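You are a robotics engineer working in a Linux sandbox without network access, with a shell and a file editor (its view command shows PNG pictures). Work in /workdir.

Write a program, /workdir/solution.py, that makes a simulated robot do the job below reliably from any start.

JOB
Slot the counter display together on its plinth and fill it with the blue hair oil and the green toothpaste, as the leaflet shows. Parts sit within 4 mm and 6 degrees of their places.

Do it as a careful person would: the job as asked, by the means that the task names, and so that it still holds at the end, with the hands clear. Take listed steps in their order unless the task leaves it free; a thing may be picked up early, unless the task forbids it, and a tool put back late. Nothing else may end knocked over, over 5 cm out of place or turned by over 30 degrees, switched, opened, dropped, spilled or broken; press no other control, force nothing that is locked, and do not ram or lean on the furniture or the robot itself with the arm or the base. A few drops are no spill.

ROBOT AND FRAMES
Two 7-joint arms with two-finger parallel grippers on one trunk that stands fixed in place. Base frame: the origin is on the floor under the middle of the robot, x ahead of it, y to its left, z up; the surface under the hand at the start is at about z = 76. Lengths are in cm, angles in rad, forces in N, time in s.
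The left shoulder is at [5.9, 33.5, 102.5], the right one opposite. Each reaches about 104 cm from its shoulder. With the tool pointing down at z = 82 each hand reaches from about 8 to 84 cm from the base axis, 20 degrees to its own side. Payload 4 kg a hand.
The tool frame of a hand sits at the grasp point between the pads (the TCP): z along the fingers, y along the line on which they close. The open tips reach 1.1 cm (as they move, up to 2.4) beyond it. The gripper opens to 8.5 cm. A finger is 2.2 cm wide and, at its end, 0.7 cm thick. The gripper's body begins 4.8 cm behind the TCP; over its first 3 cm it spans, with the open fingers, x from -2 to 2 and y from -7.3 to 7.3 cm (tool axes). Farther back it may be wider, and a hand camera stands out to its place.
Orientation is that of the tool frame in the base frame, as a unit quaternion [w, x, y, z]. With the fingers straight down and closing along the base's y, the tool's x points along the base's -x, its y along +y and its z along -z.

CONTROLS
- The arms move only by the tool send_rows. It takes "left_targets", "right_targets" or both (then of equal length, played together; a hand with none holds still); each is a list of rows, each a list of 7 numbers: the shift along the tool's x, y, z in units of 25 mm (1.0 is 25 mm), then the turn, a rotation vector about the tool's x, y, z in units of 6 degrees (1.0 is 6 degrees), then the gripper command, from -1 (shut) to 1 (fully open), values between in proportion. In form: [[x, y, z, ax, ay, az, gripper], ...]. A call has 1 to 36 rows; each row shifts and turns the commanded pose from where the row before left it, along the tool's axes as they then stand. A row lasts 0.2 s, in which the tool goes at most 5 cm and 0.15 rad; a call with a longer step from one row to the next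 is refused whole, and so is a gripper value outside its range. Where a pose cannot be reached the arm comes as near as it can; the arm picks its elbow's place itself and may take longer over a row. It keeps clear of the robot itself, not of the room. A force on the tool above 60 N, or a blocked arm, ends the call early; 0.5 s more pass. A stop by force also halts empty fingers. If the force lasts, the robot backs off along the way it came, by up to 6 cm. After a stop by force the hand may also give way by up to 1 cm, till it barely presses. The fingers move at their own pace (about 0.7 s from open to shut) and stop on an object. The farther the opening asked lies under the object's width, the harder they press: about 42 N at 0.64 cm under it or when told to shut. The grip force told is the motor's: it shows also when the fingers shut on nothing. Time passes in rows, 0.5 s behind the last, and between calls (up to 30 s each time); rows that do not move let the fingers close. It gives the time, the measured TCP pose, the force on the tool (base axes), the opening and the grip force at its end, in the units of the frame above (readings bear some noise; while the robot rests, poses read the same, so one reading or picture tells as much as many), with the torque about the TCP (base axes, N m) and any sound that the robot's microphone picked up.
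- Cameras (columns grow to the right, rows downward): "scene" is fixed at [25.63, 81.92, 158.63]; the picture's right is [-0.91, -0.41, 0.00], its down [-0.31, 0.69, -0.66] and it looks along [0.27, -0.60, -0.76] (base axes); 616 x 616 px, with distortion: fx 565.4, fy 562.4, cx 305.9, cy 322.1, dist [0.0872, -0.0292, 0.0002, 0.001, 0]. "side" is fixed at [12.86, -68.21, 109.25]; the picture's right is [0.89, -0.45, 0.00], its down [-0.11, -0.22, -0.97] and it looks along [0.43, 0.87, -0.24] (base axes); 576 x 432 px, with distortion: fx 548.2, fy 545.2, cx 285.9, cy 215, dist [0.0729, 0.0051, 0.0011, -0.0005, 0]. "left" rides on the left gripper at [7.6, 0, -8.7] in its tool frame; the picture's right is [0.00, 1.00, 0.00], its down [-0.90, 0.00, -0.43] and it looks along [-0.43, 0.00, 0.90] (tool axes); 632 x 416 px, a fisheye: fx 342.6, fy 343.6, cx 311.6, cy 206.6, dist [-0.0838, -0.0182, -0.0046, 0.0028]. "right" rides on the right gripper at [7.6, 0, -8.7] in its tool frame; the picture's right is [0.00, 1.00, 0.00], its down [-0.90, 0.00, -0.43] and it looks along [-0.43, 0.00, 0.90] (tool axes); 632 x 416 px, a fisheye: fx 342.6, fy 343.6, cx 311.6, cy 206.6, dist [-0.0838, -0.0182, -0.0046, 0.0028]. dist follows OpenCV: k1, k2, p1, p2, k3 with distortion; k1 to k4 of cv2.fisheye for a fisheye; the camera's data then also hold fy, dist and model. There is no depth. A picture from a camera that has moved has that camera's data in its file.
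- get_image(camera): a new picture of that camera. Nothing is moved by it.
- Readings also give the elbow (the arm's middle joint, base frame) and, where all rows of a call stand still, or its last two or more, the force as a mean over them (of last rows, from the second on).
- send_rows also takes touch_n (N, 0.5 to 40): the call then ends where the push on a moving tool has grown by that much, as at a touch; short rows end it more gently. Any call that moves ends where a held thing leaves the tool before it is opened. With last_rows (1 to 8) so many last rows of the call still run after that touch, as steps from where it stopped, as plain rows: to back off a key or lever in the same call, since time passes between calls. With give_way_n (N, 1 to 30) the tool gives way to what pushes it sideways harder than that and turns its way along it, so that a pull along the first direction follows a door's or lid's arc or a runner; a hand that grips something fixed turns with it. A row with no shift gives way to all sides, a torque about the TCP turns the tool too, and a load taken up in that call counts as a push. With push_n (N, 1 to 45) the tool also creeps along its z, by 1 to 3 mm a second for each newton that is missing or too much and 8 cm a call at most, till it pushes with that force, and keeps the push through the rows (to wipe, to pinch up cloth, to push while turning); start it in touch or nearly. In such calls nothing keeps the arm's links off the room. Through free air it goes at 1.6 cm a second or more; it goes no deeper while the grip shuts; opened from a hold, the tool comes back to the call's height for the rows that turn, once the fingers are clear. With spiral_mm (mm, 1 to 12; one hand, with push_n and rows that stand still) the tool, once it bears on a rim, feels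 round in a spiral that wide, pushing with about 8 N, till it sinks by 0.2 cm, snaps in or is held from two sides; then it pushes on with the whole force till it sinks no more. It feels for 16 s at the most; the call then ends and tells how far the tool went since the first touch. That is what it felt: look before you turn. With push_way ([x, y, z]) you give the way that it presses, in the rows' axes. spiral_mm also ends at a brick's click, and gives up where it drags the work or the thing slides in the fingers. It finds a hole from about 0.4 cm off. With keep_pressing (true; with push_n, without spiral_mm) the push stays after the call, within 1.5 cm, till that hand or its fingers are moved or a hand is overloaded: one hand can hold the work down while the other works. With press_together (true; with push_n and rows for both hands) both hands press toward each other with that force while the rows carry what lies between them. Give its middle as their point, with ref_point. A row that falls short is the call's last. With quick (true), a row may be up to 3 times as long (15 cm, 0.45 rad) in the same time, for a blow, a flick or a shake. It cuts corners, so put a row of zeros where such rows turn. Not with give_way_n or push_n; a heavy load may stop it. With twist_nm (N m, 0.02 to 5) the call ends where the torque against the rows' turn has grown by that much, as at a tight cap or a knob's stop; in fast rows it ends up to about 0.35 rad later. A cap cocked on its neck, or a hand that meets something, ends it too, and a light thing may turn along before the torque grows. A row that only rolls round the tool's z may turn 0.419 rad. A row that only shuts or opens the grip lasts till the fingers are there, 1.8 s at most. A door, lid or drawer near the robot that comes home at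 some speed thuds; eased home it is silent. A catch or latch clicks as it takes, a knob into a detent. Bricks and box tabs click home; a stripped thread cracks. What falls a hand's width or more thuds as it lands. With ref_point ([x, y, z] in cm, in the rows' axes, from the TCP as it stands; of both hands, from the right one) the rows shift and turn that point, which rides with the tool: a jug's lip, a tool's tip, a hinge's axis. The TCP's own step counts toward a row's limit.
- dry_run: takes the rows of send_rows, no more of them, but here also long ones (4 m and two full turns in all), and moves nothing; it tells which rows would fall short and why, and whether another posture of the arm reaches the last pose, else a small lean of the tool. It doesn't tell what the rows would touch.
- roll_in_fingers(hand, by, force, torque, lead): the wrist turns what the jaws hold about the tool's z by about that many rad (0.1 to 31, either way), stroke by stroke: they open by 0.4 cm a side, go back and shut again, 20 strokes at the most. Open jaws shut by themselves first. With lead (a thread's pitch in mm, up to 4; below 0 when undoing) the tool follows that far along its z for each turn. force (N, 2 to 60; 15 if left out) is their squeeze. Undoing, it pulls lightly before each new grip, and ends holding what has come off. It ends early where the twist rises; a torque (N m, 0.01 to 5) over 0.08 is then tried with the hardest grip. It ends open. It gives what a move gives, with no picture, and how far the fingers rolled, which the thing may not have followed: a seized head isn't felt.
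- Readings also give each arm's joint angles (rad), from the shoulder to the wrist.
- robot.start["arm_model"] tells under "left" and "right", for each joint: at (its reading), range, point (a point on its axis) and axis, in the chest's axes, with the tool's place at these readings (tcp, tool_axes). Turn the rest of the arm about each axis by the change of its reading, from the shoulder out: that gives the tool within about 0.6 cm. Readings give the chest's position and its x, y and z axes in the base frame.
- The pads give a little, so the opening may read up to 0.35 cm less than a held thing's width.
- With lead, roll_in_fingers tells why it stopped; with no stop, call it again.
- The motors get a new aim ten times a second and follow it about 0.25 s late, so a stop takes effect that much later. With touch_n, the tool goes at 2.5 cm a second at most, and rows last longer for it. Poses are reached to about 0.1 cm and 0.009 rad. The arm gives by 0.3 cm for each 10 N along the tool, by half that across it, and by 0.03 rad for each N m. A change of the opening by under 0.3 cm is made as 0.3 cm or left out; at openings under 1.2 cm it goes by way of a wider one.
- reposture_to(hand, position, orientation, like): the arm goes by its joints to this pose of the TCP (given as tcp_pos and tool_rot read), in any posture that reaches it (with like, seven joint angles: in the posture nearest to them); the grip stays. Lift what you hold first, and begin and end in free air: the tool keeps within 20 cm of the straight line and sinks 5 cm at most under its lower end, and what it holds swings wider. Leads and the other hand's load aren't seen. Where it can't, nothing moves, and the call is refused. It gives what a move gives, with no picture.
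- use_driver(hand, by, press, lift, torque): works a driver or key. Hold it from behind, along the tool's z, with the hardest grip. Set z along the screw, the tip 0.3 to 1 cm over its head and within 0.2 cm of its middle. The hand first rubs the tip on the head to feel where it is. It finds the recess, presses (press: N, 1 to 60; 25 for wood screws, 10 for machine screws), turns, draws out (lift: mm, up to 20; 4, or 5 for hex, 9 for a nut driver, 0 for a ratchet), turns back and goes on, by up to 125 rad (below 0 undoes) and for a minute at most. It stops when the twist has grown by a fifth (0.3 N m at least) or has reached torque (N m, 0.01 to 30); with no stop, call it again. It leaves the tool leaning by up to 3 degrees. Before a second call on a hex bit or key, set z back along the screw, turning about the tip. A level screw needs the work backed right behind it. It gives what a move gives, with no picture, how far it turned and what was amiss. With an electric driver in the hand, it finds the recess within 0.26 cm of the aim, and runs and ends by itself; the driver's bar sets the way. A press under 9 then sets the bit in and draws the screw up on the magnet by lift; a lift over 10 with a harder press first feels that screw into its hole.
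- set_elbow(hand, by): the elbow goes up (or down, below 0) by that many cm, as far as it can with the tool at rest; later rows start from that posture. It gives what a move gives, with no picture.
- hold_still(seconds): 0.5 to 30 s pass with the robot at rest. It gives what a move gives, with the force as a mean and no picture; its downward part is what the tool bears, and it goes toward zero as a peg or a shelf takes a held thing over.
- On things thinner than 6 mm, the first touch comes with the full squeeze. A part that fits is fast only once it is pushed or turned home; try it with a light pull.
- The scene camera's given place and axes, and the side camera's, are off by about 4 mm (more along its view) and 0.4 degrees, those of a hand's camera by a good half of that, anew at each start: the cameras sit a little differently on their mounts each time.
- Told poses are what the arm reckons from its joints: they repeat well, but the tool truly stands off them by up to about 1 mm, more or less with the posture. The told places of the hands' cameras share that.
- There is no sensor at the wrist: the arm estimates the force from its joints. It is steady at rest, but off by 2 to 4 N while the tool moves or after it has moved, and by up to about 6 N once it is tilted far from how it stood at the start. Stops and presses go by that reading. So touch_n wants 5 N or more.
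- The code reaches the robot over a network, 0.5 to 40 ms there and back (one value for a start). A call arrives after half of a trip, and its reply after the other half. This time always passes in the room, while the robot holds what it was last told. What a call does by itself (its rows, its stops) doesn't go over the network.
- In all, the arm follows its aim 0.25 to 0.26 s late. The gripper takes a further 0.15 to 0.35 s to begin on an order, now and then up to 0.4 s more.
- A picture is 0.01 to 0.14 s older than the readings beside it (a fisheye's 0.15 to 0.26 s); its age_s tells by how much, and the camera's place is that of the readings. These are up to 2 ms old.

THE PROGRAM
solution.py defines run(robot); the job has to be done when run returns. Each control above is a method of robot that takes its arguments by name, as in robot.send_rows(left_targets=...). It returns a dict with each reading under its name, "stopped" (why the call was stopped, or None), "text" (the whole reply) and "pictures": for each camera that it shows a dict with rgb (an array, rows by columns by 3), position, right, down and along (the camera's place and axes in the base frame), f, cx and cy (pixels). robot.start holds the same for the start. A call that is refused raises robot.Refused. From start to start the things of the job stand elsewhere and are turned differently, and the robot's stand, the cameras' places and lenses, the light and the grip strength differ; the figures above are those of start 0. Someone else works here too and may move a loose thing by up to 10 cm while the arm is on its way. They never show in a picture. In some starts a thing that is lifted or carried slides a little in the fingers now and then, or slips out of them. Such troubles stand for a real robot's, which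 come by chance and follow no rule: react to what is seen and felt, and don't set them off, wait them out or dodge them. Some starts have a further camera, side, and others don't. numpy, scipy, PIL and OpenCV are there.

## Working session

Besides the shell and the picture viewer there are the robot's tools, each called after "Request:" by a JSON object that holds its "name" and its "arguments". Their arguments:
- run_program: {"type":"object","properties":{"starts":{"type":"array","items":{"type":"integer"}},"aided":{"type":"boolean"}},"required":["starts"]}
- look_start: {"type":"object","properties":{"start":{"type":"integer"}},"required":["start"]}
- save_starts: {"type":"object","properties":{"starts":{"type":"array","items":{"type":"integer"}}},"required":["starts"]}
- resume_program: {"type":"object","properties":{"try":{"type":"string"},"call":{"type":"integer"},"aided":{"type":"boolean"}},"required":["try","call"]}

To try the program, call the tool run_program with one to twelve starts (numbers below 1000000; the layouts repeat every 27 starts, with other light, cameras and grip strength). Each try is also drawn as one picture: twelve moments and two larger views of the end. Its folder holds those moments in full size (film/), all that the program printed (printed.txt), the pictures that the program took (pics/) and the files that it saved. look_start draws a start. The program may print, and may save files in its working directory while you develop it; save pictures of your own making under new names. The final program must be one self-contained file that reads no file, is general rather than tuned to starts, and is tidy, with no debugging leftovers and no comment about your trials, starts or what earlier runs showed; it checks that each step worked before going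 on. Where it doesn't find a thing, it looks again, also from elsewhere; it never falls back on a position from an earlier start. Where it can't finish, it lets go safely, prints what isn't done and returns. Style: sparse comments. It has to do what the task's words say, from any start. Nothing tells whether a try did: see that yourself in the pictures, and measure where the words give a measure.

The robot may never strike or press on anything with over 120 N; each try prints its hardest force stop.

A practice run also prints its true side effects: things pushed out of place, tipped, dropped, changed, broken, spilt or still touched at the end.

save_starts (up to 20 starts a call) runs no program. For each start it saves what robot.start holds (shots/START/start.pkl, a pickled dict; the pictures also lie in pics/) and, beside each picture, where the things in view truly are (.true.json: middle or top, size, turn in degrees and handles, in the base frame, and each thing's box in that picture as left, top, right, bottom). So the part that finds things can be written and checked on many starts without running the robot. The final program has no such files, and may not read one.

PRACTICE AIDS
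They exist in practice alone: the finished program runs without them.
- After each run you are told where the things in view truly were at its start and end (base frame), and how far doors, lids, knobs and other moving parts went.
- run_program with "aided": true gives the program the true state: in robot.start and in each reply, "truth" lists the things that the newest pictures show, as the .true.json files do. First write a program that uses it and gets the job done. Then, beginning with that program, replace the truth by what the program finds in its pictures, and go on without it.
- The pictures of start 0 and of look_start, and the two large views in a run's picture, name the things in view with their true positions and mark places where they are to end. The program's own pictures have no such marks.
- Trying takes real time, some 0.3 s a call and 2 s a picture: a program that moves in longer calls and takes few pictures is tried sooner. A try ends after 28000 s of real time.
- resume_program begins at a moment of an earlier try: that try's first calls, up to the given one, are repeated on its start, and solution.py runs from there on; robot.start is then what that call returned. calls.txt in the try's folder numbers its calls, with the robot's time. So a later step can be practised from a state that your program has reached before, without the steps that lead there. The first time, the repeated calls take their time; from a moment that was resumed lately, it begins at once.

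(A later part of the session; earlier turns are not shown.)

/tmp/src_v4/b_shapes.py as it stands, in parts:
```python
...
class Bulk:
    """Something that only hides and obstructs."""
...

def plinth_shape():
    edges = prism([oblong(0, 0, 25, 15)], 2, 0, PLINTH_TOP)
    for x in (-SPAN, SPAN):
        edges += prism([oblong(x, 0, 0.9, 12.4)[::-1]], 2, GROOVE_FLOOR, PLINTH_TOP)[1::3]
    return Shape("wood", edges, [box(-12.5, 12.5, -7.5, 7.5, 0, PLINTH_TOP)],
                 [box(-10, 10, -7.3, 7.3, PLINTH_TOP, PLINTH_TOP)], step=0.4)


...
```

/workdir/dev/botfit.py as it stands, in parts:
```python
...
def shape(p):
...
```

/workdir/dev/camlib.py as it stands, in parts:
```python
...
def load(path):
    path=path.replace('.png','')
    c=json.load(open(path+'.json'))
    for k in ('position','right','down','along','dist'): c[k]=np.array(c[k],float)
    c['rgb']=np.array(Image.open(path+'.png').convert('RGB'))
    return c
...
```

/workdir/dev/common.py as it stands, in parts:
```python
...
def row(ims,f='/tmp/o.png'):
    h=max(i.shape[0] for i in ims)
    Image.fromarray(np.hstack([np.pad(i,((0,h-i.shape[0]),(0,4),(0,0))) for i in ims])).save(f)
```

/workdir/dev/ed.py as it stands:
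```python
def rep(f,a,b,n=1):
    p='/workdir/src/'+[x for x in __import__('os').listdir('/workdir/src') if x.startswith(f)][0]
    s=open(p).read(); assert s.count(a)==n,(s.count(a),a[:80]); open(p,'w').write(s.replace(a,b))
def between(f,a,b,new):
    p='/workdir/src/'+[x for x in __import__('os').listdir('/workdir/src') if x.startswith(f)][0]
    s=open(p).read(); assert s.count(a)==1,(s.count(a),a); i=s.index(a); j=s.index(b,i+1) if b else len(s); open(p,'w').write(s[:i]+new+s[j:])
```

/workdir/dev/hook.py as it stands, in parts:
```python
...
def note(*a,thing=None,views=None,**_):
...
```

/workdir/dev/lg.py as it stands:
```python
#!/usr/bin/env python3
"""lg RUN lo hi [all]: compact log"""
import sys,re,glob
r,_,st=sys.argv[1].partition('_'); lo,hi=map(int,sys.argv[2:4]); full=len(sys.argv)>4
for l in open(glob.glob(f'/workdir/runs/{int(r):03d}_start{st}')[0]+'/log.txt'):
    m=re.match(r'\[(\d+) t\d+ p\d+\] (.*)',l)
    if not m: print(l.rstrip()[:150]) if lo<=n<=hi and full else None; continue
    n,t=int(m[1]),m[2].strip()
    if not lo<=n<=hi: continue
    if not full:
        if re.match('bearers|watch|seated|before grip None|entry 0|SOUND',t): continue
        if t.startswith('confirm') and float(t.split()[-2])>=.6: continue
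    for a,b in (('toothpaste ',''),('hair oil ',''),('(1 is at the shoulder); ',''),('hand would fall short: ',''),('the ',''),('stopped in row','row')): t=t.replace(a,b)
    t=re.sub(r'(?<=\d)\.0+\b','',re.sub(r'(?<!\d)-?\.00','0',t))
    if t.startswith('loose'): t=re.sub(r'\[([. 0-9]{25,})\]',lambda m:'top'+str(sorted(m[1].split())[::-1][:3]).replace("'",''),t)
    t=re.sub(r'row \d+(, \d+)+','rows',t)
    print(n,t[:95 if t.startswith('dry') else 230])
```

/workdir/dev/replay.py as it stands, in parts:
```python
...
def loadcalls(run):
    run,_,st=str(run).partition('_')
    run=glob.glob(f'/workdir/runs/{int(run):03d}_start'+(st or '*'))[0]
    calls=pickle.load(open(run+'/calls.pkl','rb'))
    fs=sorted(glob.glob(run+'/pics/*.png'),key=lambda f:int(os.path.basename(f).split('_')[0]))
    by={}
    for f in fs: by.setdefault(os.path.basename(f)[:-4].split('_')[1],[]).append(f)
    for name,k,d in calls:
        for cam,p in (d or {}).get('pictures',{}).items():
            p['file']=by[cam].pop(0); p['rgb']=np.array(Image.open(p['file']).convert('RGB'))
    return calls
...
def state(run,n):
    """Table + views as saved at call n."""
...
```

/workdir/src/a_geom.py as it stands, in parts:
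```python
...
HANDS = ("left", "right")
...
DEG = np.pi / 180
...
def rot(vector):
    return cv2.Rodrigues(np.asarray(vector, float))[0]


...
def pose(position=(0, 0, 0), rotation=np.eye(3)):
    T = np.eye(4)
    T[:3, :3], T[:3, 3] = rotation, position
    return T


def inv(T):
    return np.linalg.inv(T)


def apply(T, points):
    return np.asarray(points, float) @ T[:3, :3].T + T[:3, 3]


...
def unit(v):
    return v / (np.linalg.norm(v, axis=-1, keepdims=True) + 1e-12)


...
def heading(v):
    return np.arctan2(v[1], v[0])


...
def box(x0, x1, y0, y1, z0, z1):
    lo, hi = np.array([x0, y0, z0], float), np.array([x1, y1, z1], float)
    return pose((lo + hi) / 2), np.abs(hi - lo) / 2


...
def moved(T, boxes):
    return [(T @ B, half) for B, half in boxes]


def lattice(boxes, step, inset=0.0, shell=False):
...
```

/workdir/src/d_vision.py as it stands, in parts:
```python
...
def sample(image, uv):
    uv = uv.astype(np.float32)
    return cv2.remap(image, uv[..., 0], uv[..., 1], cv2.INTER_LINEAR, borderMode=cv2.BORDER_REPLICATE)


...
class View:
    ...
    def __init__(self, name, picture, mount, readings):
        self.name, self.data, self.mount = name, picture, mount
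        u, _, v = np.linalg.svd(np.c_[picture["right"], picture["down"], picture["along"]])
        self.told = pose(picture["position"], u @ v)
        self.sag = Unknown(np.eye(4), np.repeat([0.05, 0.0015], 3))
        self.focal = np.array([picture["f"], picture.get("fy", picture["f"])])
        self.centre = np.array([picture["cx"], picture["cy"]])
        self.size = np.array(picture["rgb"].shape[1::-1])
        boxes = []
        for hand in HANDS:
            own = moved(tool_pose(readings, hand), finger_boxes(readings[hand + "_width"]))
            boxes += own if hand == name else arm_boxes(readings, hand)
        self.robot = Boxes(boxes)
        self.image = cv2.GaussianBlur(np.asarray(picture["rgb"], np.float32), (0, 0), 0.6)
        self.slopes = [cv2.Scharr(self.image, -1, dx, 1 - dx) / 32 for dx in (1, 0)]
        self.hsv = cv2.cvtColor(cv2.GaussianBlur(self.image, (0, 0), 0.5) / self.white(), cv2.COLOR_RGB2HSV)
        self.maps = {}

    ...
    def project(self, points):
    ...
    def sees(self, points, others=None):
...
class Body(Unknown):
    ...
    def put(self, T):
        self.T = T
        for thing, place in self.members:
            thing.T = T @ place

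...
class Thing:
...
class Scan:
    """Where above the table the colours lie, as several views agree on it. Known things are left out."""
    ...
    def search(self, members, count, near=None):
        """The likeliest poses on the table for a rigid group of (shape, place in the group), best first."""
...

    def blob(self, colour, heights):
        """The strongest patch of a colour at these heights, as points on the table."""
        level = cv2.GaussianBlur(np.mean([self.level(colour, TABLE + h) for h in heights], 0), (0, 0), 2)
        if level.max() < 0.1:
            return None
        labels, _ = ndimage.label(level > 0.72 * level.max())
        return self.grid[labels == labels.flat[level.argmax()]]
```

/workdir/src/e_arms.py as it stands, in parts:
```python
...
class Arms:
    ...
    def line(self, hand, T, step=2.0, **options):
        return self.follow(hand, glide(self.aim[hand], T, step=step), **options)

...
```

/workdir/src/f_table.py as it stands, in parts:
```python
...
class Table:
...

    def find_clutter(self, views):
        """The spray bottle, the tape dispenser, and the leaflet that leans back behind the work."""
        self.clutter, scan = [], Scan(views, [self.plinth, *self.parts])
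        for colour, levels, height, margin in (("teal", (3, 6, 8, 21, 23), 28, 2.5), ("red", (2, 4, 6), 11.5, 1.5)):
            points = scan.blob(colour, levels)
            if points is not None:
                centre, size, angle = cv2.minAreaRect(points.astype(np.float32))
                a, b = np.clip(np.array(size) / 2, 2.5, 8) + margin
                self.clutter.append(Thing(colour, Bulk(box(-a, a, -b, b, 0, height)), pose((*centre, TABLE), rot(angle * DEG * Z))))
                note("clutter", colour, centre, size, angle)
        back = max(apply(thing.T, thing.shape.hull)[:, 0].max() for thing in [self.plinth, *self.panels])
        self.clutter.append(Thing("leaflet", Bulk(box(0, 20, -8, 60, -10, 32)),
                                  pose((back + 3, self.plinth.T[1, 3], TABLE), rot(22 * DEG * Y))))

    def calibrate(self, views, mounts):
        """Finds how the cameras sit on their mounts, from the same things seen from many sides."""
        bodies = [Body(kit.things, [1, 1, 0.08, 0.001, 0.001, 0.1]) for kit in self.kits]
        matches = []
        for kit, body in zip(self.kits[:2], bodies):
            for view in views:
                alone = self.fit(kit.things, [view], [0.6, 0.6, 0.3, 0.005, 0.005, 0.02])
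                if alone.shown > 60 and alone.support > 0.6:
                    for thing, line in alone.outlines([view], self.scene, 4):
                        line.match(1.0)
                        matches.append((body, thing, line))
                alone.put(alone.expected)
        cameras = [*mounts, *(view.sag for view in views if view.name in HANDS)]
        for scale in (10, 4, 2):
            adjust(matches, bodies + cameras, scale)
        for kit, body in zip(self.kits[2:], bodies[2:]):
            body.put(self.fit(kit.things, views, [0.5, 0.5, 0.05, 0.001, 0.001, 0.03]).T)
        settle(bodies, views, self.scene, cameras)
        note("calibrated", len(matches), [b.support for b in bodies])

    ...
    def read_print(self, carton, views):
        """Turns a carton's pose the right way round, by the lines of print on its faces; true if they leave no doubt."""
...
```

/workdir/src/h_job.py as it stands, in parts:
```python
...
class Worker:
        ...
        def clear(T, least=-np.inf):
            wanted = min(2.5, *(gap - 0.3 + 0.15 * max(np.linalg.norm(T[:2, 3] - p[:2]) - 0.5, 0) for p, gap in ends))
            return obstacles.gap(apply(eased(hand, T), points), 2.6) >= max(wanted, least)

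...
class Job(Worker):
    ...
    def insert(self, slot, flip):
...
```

```bash
cd /workdir; python3 dev/lg.py 17_17 725 790 | grep -v " dry " | cut -c1-170; python3 dev/lg.py 17_20 540 665 | grep -v " dry " | cut -c1-170; grep -h -E "untwisted|FORCED" runs/017*/log.txt | cut -c1-150; cat > /tmp/t3.py <<'E'
import sys; sys.path.insert(0,'/workdir/dev')
from replay import *
np.set_printoptions(precision=1,suppress=True,linewidth=200)
def boxes(v,things):
    im=np.asarray(v.data['rgb']).copy()
    for t in things:
        for T,h in t.boxes():
            for ax in range(3):
                for s1,s2 in itertools.product((-1,1),repeat=2):
                    p=np.zeros((60,3)); p[:,ax]=np.linspace(-1,1,60); p[:,(ax+1)%3]=s1; p[:,(ax+2)%3]=s2
                    w=apply(T,p*h); uv,ok=v.project(w)
                    for q in uv[ok&(w[:,2]>75.9)]: cv2.circle(im,tuple(q.astype(int)),1,(255,0,255),-1)
    return im[::-1,::-1]
ims=[]
for run,n in (('17_17',759),('17_20',619)):
    m=max(k for k in map(lambda f:int(f.split('_')[-1][:-4]),glob.glob(f'/workdir/runs/017_start{run[3:]}/state_*')) if k<n)
    s=state(run,m); tb,th=s['tb'],s['thing']; print(run,m,th.middle,th.T[:3,2],[(c.T[:3,3],c.shape.boxes[0][1]) for c in tb.clutter])
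    ims.append(np.hstack([boxes(v,tb.clutter) for v in s['views'][-2:]]))
Image.fromarray(np.vstack(ims)).save('/tmp/o.png')
E
python3 /tmp/t3.py
```

```text
725 load <-.01 0 .01|0.2 0.2 0.1> [1.01 .98]  | T 41 19.3 83.5 y-85 t1 d[-.03 0 .06] -1.2
732 PLACED bottle 1 | T 41 19.3 83.4 y-85 t0 d[.01 -.04 .15] -1.2
732 TROUBLE no arm can bring bottle to its place
748 spot [60 16 77.50]
752 spot [60 16.50 77.50]
752 loose [60 16.50 77.50] [.51] [.87 .87 .87] | T 58.6 16.6 76.9 y-97 t90 d[-.04 .11 .06] -0 myt90
758 dragged left [-1.41 -.51 0] [2.60 -.80 5.90] None
759 TROUBLE no arm can bring bottle to its place
772 spot [59 16 76.50]
776 spot [59 16 76.50]
776 loose [59 16 76.50] [.51] [.83 .83 .83] | T 57.4 16.1 76.9 y-97 t90 d[-.06 .10 .05] -0 myt90
782 dragged left [1.50 0 0] [1.20 .10 6.90] None
783 TROUBLE no arm can bring bottle to its place
783 STOP 3 times
783 Traceback (most recent call last):
785 FINAL [[.17 1] [.06 0] [.12 1] [.16 1] [.12 1] [.02 1] [.10 1] [.15 1] [.15 1] [.12 0] [.05 1] [.13 1] [.20 2]]
785 END real 1226.82 cpu 218.77
545 FORCED DROP carton 7 24
545 travel right [48.59 11.13 100.72] dropped
546 TROUBLE carton slipped out of fingers
560 spot [76 -4 77]
564 spot [76 -4 77]
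564 loose [76 -4 77] [.69] [.86 .86 .86] | T 77.1 -3.9 77 y-170 t90 d[.22 .18 -.15] -20.3 myt90
564 print [.59 1.13 .48 .97] | T 77.1 -3.9 77 y-170 t90 d[.22 .18 -.15] -20.3 myt90
564 print [1.16 .56 .97 .48] | T 77.1 -3.9 77 y-170 t90 d[.22 .18 -.15] -20.3 myt90
586 dragged right [0 -7.88 0] [.10 6 8.80] None
587 TROUBLE no arm can bring carton to its place
601 spot [76.50 -5 76.50]
605 spot [76.50 -5 76.50]
605 loose [76.50 -5 76.50] [.74] [.87 .86 .86] | T 77.1 -5 76.9 y-83 t90 d[.05 .11 -.05] -18.1 myt89
605 print [1.02 1.78 .86 1.24] | T 77.1 -5 76.9 y-83 t90 d[.05 .11 -.05] -0.8 myt89
605 print [1.81 .99 1.24 .86] | T 77.1 -5 76.9 y-83 t90 d[.05 .11 -.05] -0.8 myt89
619 TROUBLE no arm can bring carton to its place
632 spot [76.50 -5 76.50]
637 spot [76.50 -5 76.50]
637 loose [76.50 -5 76.50] [.74] [.82 .82 .82] | T 77.1 -5 76.9 y-83 t90 d[.08 .03 -.07] -10.4 myt89
637 print [1.72 .84 1.23 .75] | T 77.1 -5 76.9 y-83 t90 d[.08 .03 -.07] -0.5 myt89
637 print [1.72 .84 1.23 .75] | T 77.1 -5 76.9 y-83 t90 d[.08 .03 -.07] -0.5 myt89
659 dragged right [0 -3.94 0] [1.90 1.10 1.10] None
660 TROUBLE no arm can bring carton to its place
660 STOP 3 times
660 Traceback (most recent call last):
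663 FINAL [[.09 0] [.09 0] [.08 0] [.05 0] [.16 1] [.09 0] [.18 1] [.06 0]]
663 END real 1019.33 cpu 198.74
[231 t385 p47] FORCED DROP toothpaste carton 8 16
[431 t685 p97] FORCED DROP toothpaste carton 1 23
[538 t853 p123] FORCED DROP hair oil bottle 11 27
[369 t565 p94] FORCED DROP toothpaste carton 14 23
[444 t682 p109] FORCED DROP toothpaste carton 2 24
[545 t843 p135] FORCED DROP toothpaste carton 7 24
17_17 752 [58.6 16.7 77. ] [ 1.  -0.1 -0. ] [(array([74.8, 15.5, 76. ]), array([ 5.2,  6.6, 14. ])), (array([ 63.9, -29.2,  76. ]), array([6.2, 9.5, 5.8])), (array([60.6, 23.4, 76. ]), array([10., 34., 21.]))]
17_20 605 [77.1 -4.9 76.8] [1.  0.1 0. ] [(array([78.8,  4.8, 76. ]), array([ 5. ,  6.4, 14. ])), (array([ 70.2, -39.4,  76. ]), array([6.7, 9.5, 5.8])), (array([68. , 15.1, 76. ]), array([10., 34., 21.]))]
```

View /tmp/o.png

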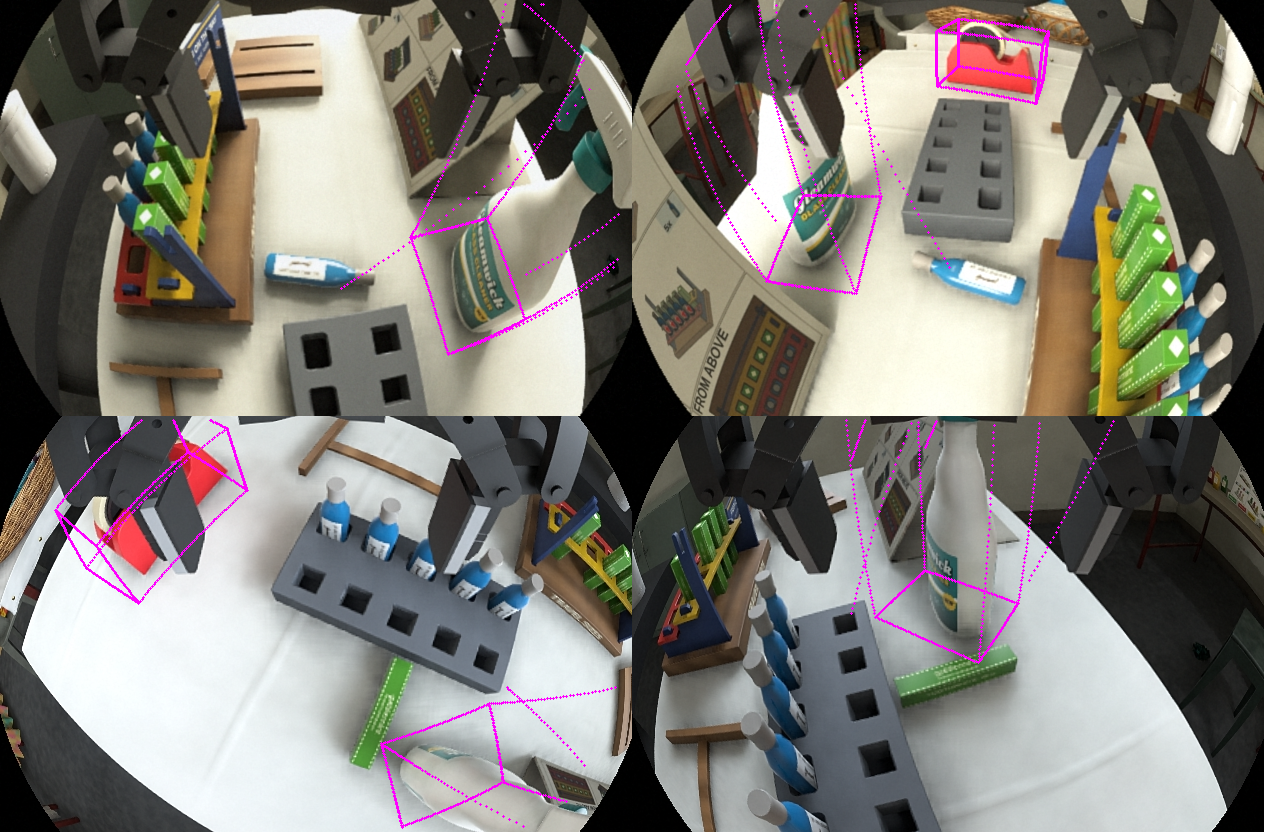

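```bash
cd /workdir; cat dev/mc.py; cat > /tmp/t3.py <<'E'
import sys; sys.path.insert(0,'/workdir/dev')
from replay import *
s=state('17_17',752); ims=[]
ns=[n for n,c in s['pics'] if n<48 and c=='left']; print(ns)
for n in ns[:6]:
    im=np.asarray(s['view'](n).data['rgb']).copy(); cv2.putText(im,str(n),(5,20),0,.6,(255,0,0)); ims.append(im)
ims+=[0*ims[0]]*(-len(ims)%3)
Image.fromarray(np.vstack([np.hstack(ims[i:i+3]) for i in range(0,len(ims),3)])).save('/tmp/o.png')
E
python3 /tmp/t3.py
```

```text
exec(open('/workdir/dev/replay.py').read())
import time,collections
rng=np.random.default_rng(1)
class J(Job):
    def __init__(s,tb): s.table=tb
res=collections.defaultdict(collections.Counter)
for run,n in (('12_11',149),('12_19',127),('10_3',364),('11_6',232),('11_5',259)):
    tb=state(run,n)['tb']; job=J(tb); tb.placed={}
    for k in tb.kits[1:]: k.put(k.stand.T)
    for th in tb.parts:
        sh=th.shape; slot=tb.free_slots(sh)[0]; seat=tb.seat(sh,slot); home=th.middle; ob=tb.obstacles(th); done=0
        for _ in range(3000):
            if done>={CARTON:2,BOTTLE:2,PANEL:5}.get(sh,8): break
            R=rot(rng.uniform(0,7)*Z)@{PANEL:rot(rng.choice([-1,1])*np.pi/2*Y),YELLOW:np.eye(3),RED:np.eye(3)}.get(sh,rot(np.pi/2*X))
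            s=rng.random(); p=s*home+(1-s)*apply(seat,sh.middle)+rng.normal(0,5,3)
            T=pose(p,R)@pose(-sh.middle); T=shifted(T,(TABLE-apply(T,sh.points)[:,2].min())*Z)
            if ob.gap(apply(T,sh.hull))<-.01 or p[0]<tb.area[0,0]: continue
            th.T=T; done+=1; t=time.time()
            r='plan' if any(job.plans(th)) else 'notaker' if picks(tb,th,GRASPS[sh]) else 'drag' if any(True for _ in drags(tb,th)) else 'none'
            res[SN[sh]][r]+=1
            if r in('none','notaker'): print(run,SN[sh],r,th.middle,f'{time.time()-t:.0f}s',flush=True)
        th.T=seat; tb.placed[th]=slot
for k,v in res.items(): print(k,dict(v))
[8, 32, 36, 40, 44]
```

View /tmp/o.png

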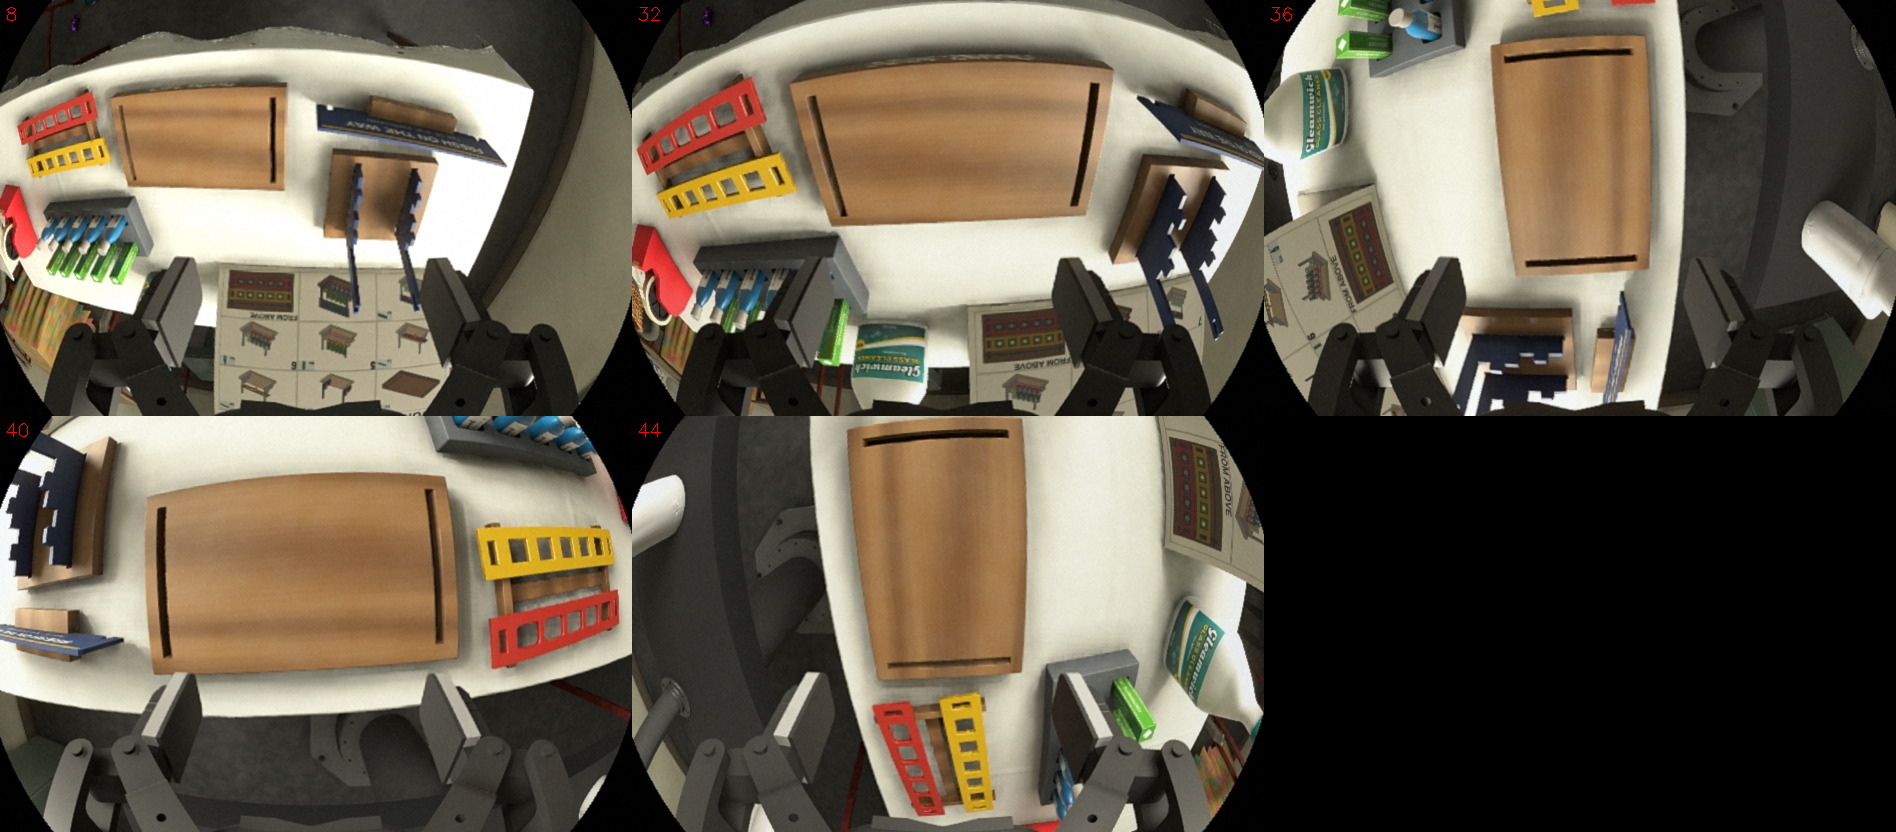

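```bash
cd /workdir; cat > /tmp/t3.py <<'E'
import sys; sys.path.insert(0,'/workdir/dev')
from replay import *
from scipy.optimize import least_squares,minimize
s=state('17_17',752); V={n:s['view'](n) for n in (8,32,36,44,748,752)}; V['side']=s['view'](0,'side')
def ground(v,uv): return least_squares(lambda p:v.project(np.r_[p,76.])[0]-uv,[65,30]).x
a=ground(V[36],(1373-1264,184)); print(a,ground(V[44],(1165-632,548-416)),ground(V[8],(219,263)))
b=ground(V[8],(410,266)); print(b); yaw=heading(np.r_[b-a,0])-np.pi/2
def plane(p): return pose((p[0],a[1],76),rot(p[1]*DEG*Z)@rot(p[2]*DEG*Y))
def rect(v,p,ys,zs):
    g=np.array([[(0,y,z) for y in ys] for z in zs]); uv,ok=v.sees(apply(plane(p),g)); return sample(v.image,uv),ok
def cost(p):
    R=[rect(V[n],p,np.arange(1,25,.2),np.arange(1,17,.2)) for n in (8,32,36,748,752)]; c=0
    for (A,x),(B,y) in itertools.combinations(R,2):
        m=x&y
        if m.sum()>300: c-=np.corrcoef(A[m].mean(1),B[m].mean(1))[0,1]
    return c
r=min((minimize(cost,[a[0],yaw/DEG,t],method='Nelder-Mead',options=dict(maxfev=80)) for t in (18,28)),key=lambda r:r.fun); print(r.x,r.fun)
ims=[]
for n in (8,'side'):
    im,ok=rect(V[n],r.x,np.arange(50,-3,-.0625),np.arange(34,-1,-.0625)); im=np.clip(im*1.5,0,255).astype(np.uint8)
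    for k in range(0,51,5): cv2.line(im,((50-k)*16,530),((50-k)*16,560),(255,0,0)); cv2.putText(im,str(k),((50-k)*16,555),0,.4,(255,0,0))
    for k in range(0,34,5): cv2.line(im,(800,(34-k)*16),(848,(34-k)*16),(255,0,0)); cv2.putText(im,str(k),(820,(34-k)*16),0,.4,(255,0,0))
    ims.append(im)
row(ims)
E
python3 /tmp/t3.py
```

```text
[69.173 25.743] [69.222 25.342] [69.015 25.16 ]
[66.277 59.836]
[68.072  3.296 29.969] -9.713084996188437
```

View /tmp/o.png

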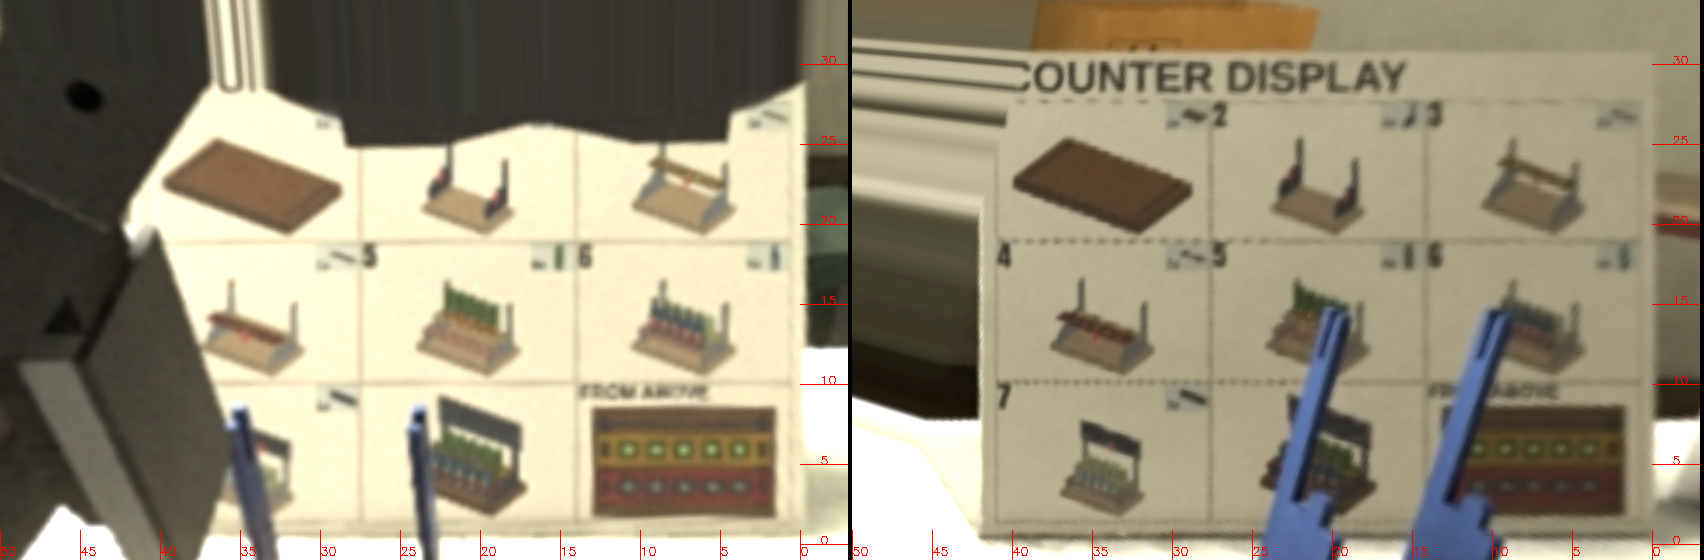

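```bash
cd /workdir; cat > dev/leaf.py <<'E'
import sys,time; sys.path.insert(0,'/workdir/dev')
from replay import *
np.set_printoptions(precision=1,suppress=True,linewidth=200)
Patch=namedtuple('Patch','colour paint')
LEAN=pose(rotation=rot(30*DEG*Y))
M=[(Patch(c,np.random.default_rng(0).permutation(lattice([box(0,0,*b) for b in bs],.6))),LEAN) for c,bs in (('red',[(2,12.5,2.8,4.4)]),('yellow',[(2,12.5,5.2,6.8)]),('wood',[(2,12.5,7.5,8.2),(31,37,21.5,23.5)]))]
ims=[];seen=set();out={}
for d in sorted(glob.glob('/workdir/runs/01[0-9]_*')):
    fs=sorted(int(f.split('_')[-1][:-4]) for f in glob.glob(d+'/state_*'))
    run=str(int(d.split('/')[3][:3]))+'_'+d.split('start')[1]; lay=int(d.split('start')[1])
    if not fs or lay in seen: continue
    seen.add(lay); s=state(run,fs[0]); tb=s['tb']
    for k in tb.kits[1:]: k.put(k.stand.T)
    vs=[s['view'](0,c) for c in s['calls'][0][2]['pictures']]+[s['view'](n) for n,c in s['pics'][:10]]
    t=time.time(); scan=Scan(vs,[tb.plinth,*tb.parts]); back=max(apply(t.T,t.shape.hull)[:,0].max() for t in [tb.plinth,*tb.panels])
    near=pose((back+11,tb.plinth.T[1,3]+4,76)); f=scan.search(M,3,near); T=f[0][1]; out[run]=(fs[0],T)
    print(run,[round(a,2) for a,_ in f],T[:2,3],round(heading(T[:3,0])/DEG),'rel',T[:2,3]-near[:2,3],'spray',tb.clutter[0].T[:2,3]-T[:2,3],'goods',tb.kits[3].stand.T[:2,3]-T[:2,3],f'{time.time()-t:.0f}s')
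    g=np.array([[(0,y,z) for y in np.arange(45,-3,-.25)] for z in np.arange(32,-1,-.25)]); L=[v.sees(apply(T@LEAN,g)) for v in vs]
    im=sum(sample(v.image,uv)*ok[...,None] for v,(uv,ok) in zip(vs,L) if v.name in HANDS)/(1e-3+sum(ok[...,None] for v,(_,ok) in zip(vs,L) if v.name in HANDS)); im=np.clip(im*1.3,0,255).astype(np.uint8); cv2.putText(im,run,(3,12),0,.4,(255,0,0)); ims.append(im)
ims+=[0*ims[0]]*(-len(ims)%6); pickle.dump(out,open('/tmp/leaf.pkl','wb'))
Image.fromarray(np.vstack([np.hstack(ims[i:i+6]) for i in range(0,len(ims),6)])).save('/tmp/o.png')
E
python3 dev/leaf.py
```

```text
10_0 [0.73, 0.61, 0.59] [68. 21.] 4 rel [-5.5 -1.1] spray [ 6.8 -9.2] goods [ -4.7 -33.2] 6s
10_3 [0.71, 0.6, 0.55] [63.  20.5] 4 rel [-5.  -3.6] spray [ 7. -9.] goods [ -3.2 -31.9] 5s
10_5 [0.66, 0.54, 0.54] [73. 26.] 4 rel [-6.2 -5.2] spray [ 7. -9.] goods [ -2.8 -31.6] 6s
11_16 [0.67, 0.56, 0.53] [68.5 25.5] 4 rel [-4.8 -3.3] spray [ 6.3 -9. ] goods [ -3.2 -31.4] 6s
11_6 [0.67, 0.55, 0.53] [63. 21.] 4 rel [-3.  -8.2] spray [ 7.2 -9.7] goods [ -5.  -25.7] 5s
11_7 [0.64, 0.53, 0.52] [68.5 21. ] 4 rel [-6.6 -3.2] spray [ 6.3 -9.2] goods [ -4.3 -30.7] 6s
12_11 [0.71, 0.58, 0.57] [78. 11.] 4 rel [-4.5 -3.2] spray [ 7. -9.] goods [ -5.4 -31.3] 5s
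12_19 [0.66, 0.55, 0.51] [73. 27.] 4 rel [-6.7 -4.5] spray [  7.2 -10.3] goods [ -7.1 -29.7] 5s
12_24 [0.7, 0.56, 0.53] [78.  20.5] 4 rel [-5.2 -7.2] spray [ 7.1 -8.7] goods [ -7.5 -31.3] 5s
12_8 [0.62, 0.52, 0.48] [78.  15.5] 4 rel [-2.6 -5.2] spray [ 7.  -9.7] goods [ -6.4 -30.5] 4s
13_31 [0.7, 0.57, 0.54] [68.  25.5] 4 rel [-4.6 -5.6] spray [ 6.8 -9.5] goods [ -5.7 -25. ] 4s
13_37 [0.71, 0.59, 0.57] [78. 16.] 4 rel [-3.2 -2.2] spray [ 6.6 -9.4] goods [ -8.5 -32. ] 6s
13_39 [0.67, 0.54, 0.54] [68. 26.] 4 rel [-6.2 -2. ] spray [ 6.8 -9. ] goods [ -8.5 -33.1] 5s
14_53 [0.7, 0.56, 0.55] [78. 21.] 4 rel [-3.1 -6.3] spray [ 7.  -9.4] goods [ -8.4 -26.1] 6s
16_20 [0.59, 0.48, 0.47] [73. 16.] 4 rel [-2.9 -3.1] spray [  5.9 -11.4] goods [ -7.2 -24.1] 5s
16_21 [0.66, 0.55, 0.53] [68.  20.5] 4 rel [-4.8 -7. ] spray [ 6.7 -8.8] goods [ -6.2 -28.3] 4s
16_22 [0.55, 0.48, 0.45] [68. 11.] 4 rel [-5.2 -7.4] spray [  7.5 -10. ] goods [ -5.1 -33.2] 5s
17_17 [0.68, 0.55, 0.55] [68. 26.] 4 rel [-0.5 -1.3] spray [  6.8 -10.5] goods [ -5.4 -26.4] 5s
```

View /tmp/o.png

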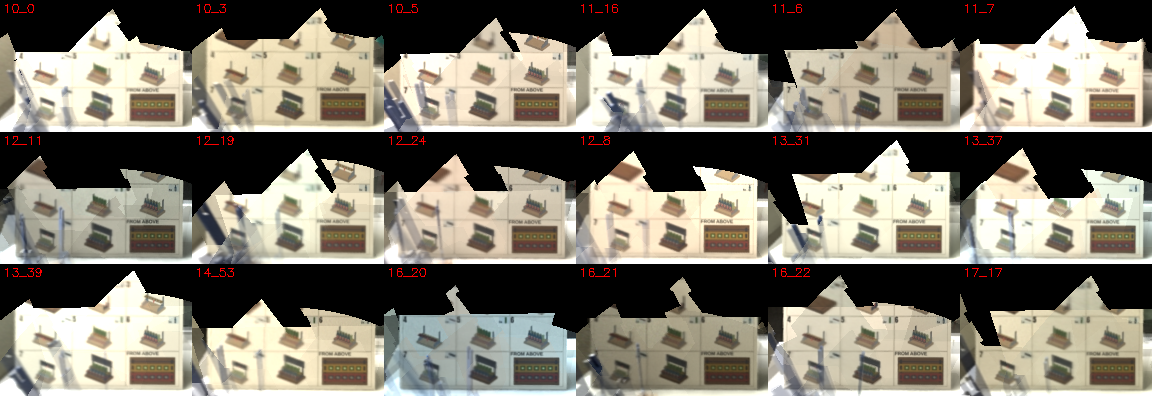

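```bash
cd /workdir; cat > /tmp/t3.py <<'E'
import sys; sys.path.insert(0,'/workdir/dev')
from replay import *
L=pickle.load(open('/tmp/leaf.pkl','rb')); C=[]
for run in ('17_17','16_21','16_20','11_5','11_6','12_8'):
    n,T=L[run]; s=state(run,n); c=pose(T[:3,3]+[7,-9.2,0],T[:3,:3])
    for m,cam in s['pics']:
        if cam not in HANDS: continue
        i=[k for k,x in enumerate(s['calls']) if x[2] is not None][m]; p=s['calls'][i][2]['pictures'][cam]; e=np.array(p['position'])
        ang=max(np.arccos(unit(c[:3,3]+h*Z-e)@p['along']) for h in (3,22)); d=unit(apply(inv(c),e)-12*Z)
        if ang<.8: C.append((run,m,d,c,s))
ims=[]
for ax in (0,1):
    k=0
    for run,m,d,c,s in sorted(C,key=lambda o:-abs(o[2][ax]))[:40:2]:
        v=s['view'](m); g=np.array([[(0,u,z) if ax==0 else (u,0,z) for u in np.arange(9,-9,-.0625)] for z in np.arange(30,-1,-.0625)])
        uv,ok=v.sees(apply(c,g))
        if ok[:,100:190].mean()<.8: continue
        im=np.clip(sample(v.image,uv),0,255).astype(np.uint8)
        for u in range(-8,9,2): cv2.line(im,((9-u)*16,0),((9-u)*16,500),(255,0,0) if u==0 else (255,160,160))
        for z in range(0,30,5): cv2.putText(im,f'-{z}',(0,(30-z)*16+4),0,.4,(255,0,0))
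        cv2.putText(im,f'{run} {np.round(d,1)}',(30,12),0,.4,(0,0,255)); ims.append(im); k+=1
        if k==3: break
row(ims)
E
python3 /tmp/t3.py
```

```text
Traceback (most recent call last):
  File "/tmp/t3.py", line 5, in <module>
    n,T=L[run]; s=state(run,n); c=pose(T[:3,3]+[7,-9.2,0],T[:3,:3])
        ~^^^^^
KeyError: '11_5'
```

View /tmp/o.png

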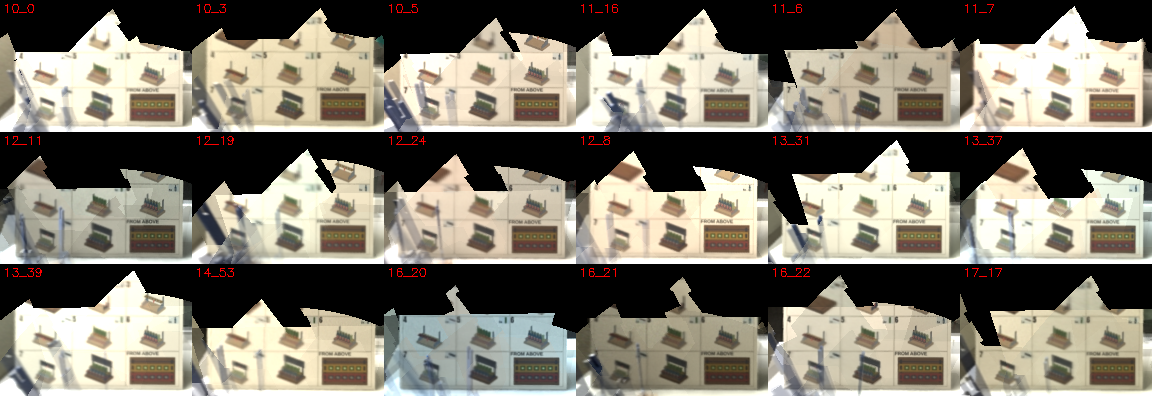

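```bash
cd /workdir; sed -i "s/'11_5',/'10_5',/" /tmp/t3.py; rm /tmp/o.png; python3 /tmp/t3.py
```

```text
(no output)
```

View /tmp/o.png

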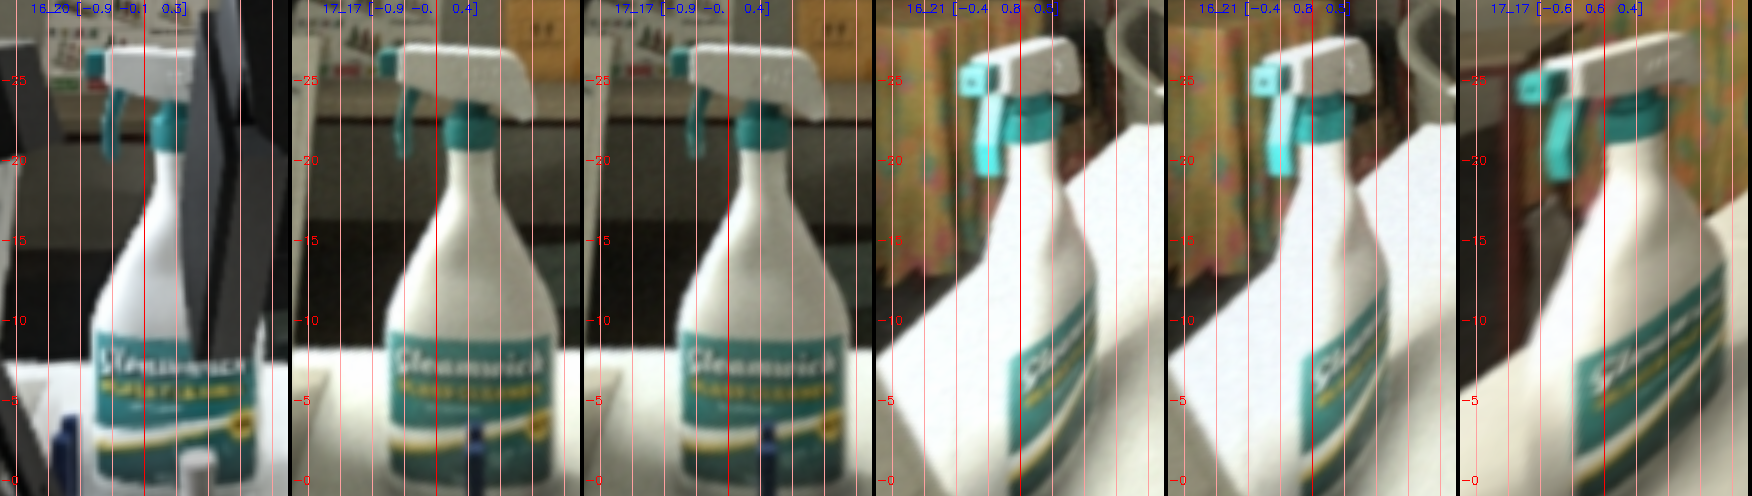

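```bash
cd /workdir; python3 - <<'E'
import sys; sys.path.insert(0,'dev')
from ed import *
between('d','\n    def blob(',None,'')
between('f','    def find_clutter(','    def calibrate','''    def find_clutter(self, views):
        self.clutter, scan = [], Scan(views, [self.plinth, *self.parts])
        for name, (bulk, patches) in CLUTTER.items():
            (score, T), = scan.search([(patch, pose()) for patch in patches], 1)
            note("clutter", name, score, T[:2, 3], heading(T[:3, 0]) / DEG)
            if score > 0.15:
                self.clutter.append(Thing(name, bulk, T))

''')
rep('b','''def plinth_shape():''','''class Patch:
    def __init__(self, colour, *boxes, frame=np.eye(4)):
        self.colour, self.paint = colour, np.random.default_rng(0).permutation(lattice(moved(frame, boxes), 0.6))


def plinth_shape():''')
open('src/b_shapes.py','a').write('''
# what else stands on the table, with a margin, and the colours by which it is found
PAGE = pose(rotation=rot(30 * DEG * Y))
CLUTTER = {
    "leaflet": (Bulk(*moved(PAGE, [box(-1, 12, -1, 43, -5, 32)])),
                [Patch("red", box(0, 0, 2, 12.5, 2.8, 4.4), frame=PAGE), Patch("yellow", box(0, 0, 2, 12.5, 5.2, 6.8), frame=PAGE),
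                 Patch("wood", box(0, 0, 2, 12.5, 7.5, 8.2), box(0, 0, 31, 37, 21.5, 23.5), frame=PAGE)]),
    "spray bottle": (Bulk(box(-3.8, 3.8, -4, 4, 0, 15.5), box(-2.7, 2.7, -6.2, 6.2, 0, 13), box(-2.7, 2.7, -3.3, 3.3, 15, 21),
                          box(-2.7, 2.7, -5, 6.7, 19.5, 28)),
                     [Patch("teal", box(-2.3, -2.3, -4, 4, 1, 10)), Patch("teal", box(0, 0, -1, 1, 21, 22.5), box(0, 0, 4.1, 4.1, 21, 24))]),
    "tape dispenser": (Bulk(box(-9.5, 9.5, -4.8, 4.8, 0, 11.5)), [Patch("red", box(-7.5, 7.5, -3, 3, 1, 3.5))])}
''')
E
cat > dev/leaf.py <<'E'
import sys,time; sys.path.insert(0,'/workdir/dev')
from replay import *
np.set_printoptions(precision=1,suppress=True,linewidth=200)
N=[]; Table.read_print.__globals__['note']=lambda *a,**k:N.append(a)
def boxes(v,things):
    im=np.asarray(v.data['rgb']).copy()
    for t in things:
        for T,h in t.boxes():
            for ax,s1,s2 in itertools.product(range(3),(-1,1),(-1,1)):
                p=np.zeros((30,3)); p[:,ax]=np.linspace(-1,1,30); p[:,(ax+1)%3]=s1; p[:,(ax+2)%3]=s2
                w=apply(T,p*h); uv,ok=v.project(w)
                for q in uv[ok&(w[:,2]>75.9)]: cv2.circle(im,tuple(q.astype(int)),1,(255,0,255),-1)
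    return im[::-1,::-1]
seen=set();out={}
for d in sorted(glob.glob('/workdir/runs/01[0-9]_*'))[::-1]:
    fs=sorted(int(f.split('_')[-1][:-4]) for f in glob.glob(d+'/state_*'))
    run=str(int(d.split('/')[3][:3]))+'_'+d.split('start')[1]; lay=int(d.split('start')[1])
    if not fs or lay in seen: continue
    seen.add(lay); s=state(run,fs[0]); tb=s['tb']
    for k in tb.kits[1:]: k.put(k.stand.T)
    vs=[s['view'](0,c) for c in s['calls'][0][2]['pictures'] if c!='side']+[s['view'](n) for n,c in s['pics'][:10]]
    N.clear(); tb.find_clutter(vs[:5]); tb.find_clutter(vs); o=N[3][3]; out[run]=(fs[0],[(c.name,c.T) for c in tb.clutter])
    print(run,*[f'{a[2]:.2f}{a[3]-o}{a[4]:.0f}'.replace('0.','.',1) for a in N])
    if run=='17_20': row([boxes(s['view'](n),tb.clutter) for n in (601,605)])
pickle.dump(out,open('/tmp/leaf.pkl','wb'))
E
python3 dev/leaf.py | tr -s ' '
```

```text
17_20 .49[0.5 0. ]4 .25[-12. -75.]28 .60[ -1. -54.]172 .54[0. 0.]0 .26[ 6.5 -12. ]-172 .75[ -4.5 -54. ]180
17_17 .57[0. 0.]4 .24[-11. -74.5]48 .71[ -5. -54.]-176 .63[0. 0.]4 .24[-11. -74.5]48 .80[ -5.5 -54. ]-176
16_22 .38[ 0. -0.5]4 .14[ 8. -11.]4 .58[ -5. -55.5]-176 .50[0. 0.]4 .19[ 8. -11.]4 .66[ -5.5 -55.5]176
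16_21 .57[0. 0.]4 .25[ -9. -71.5]44 .66[ -5.5 -54. ]-176 .64[0. 0.]4 .25[ -9. -71.5]44 .74[ -5.5 -53.5]-176
14_53 .56[0. 0.]4 .22[-15.5 -74.5]36 .74[ -5.5 -54. ]180 .65[0. 0.]4 .22[-15.5 -74.5]36 .79[ -5. -54.]-176
13_39 .57[0. 0.]4 .19[ -3. -81.]28 .65[ -5.5 -54. ]-176 .61[0. 0.]0 .26[ 7.5 -10.5]4 .70[ -5.5 -54.5]-172
13_37 .61[0. 0.]4 .19[ 9. -8.5]36 .66[ -7.5 -56.5]-44 .67[0. 0.]4 .26[ 8.5 -9.5]20 .71[ -6. -54.5]-164
13_31 .61[0. 0.]4 .21[ 6.5 -10.5]-20 .71[ -5. -53.5]-176 .64[0. 0.]4 .28[ 8.5 -9. ]24 .78[ -5. -53.5]-176
12_8 .54[0. 0.]4 .25[-14.5 -75. ]28 .54[ -2.5 -54.5]160 .59[0. 0.]4 .25[-14.5 -75. ]28 .71[ -5.5 -54. ]176
12_24 .60[0. 0.5]4 .16[ 8.5 -7.5]32 .69[ -5.5 -54. ]-164 .64[0. 0.]4 .21[ 9. -8.5]28 .76[ -7.5 -56.5]-44
12_19 .58[0. 0.]4 .17[ 6.5 -12. ]-124 .73[ -4.5 -55.5]180 .60[0. 0.]4 .27[ 8. -8.5]48 .79[ -5.5 -55.5]-176
12_11 .57[0. 0.]4 .19[ 9. -8.]40 .63[ -5.5 -54. ]-176 .64[0. 0.]4 .24[ 8.5 -10. ]12 .73[ -5.5 -54. ]-176
11_7 .57[0. 0.]4 .25[-10. -74.]12 .67[ -1. -54.5]168 .60[0. 0.]4 .25[-10. -74.]12 .75[ -5. -54.]-176
11_6 .53[0. 0.]4 .14[ 8. -10.5]24 .75[ -4.5 -54. ]180 .62[0. 0.]4 .18[ 8. -10.5]4 .81[ -4.5 -54. ]180
11_5 .56[0. 0.]4 .11[ 7. -10.5]-4 .75[ -4. -54.]-176 .60[0. 0.]4 .17[ 7. -10.5]-4 .81[ -4.5 -54. ]-176
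11_16 .55[-0.5 0. ]4 .19[ 7.5 -10. ]8 .72[ -5.5 -53.5]-176 .61[0. 0.]4 .23[ 7.5 -10. ]12 .79[ -5.5 -53.5]-176
10_3 .62[0. 0.]4 .23[ 7. -6.5]136 .71[ -5. -53.5]-176 .65[0. 0.]4 .26[ 8. -10.]4 .77[ -5. -54.]-176
10_0 .62[0. 0.]4 .25[-10. -77.]28 .69[ -3.5 -54. ]-176 .66[0. 0.]4 .25[-10. -77.]28 .76[ -5.5 -54. ]180
```

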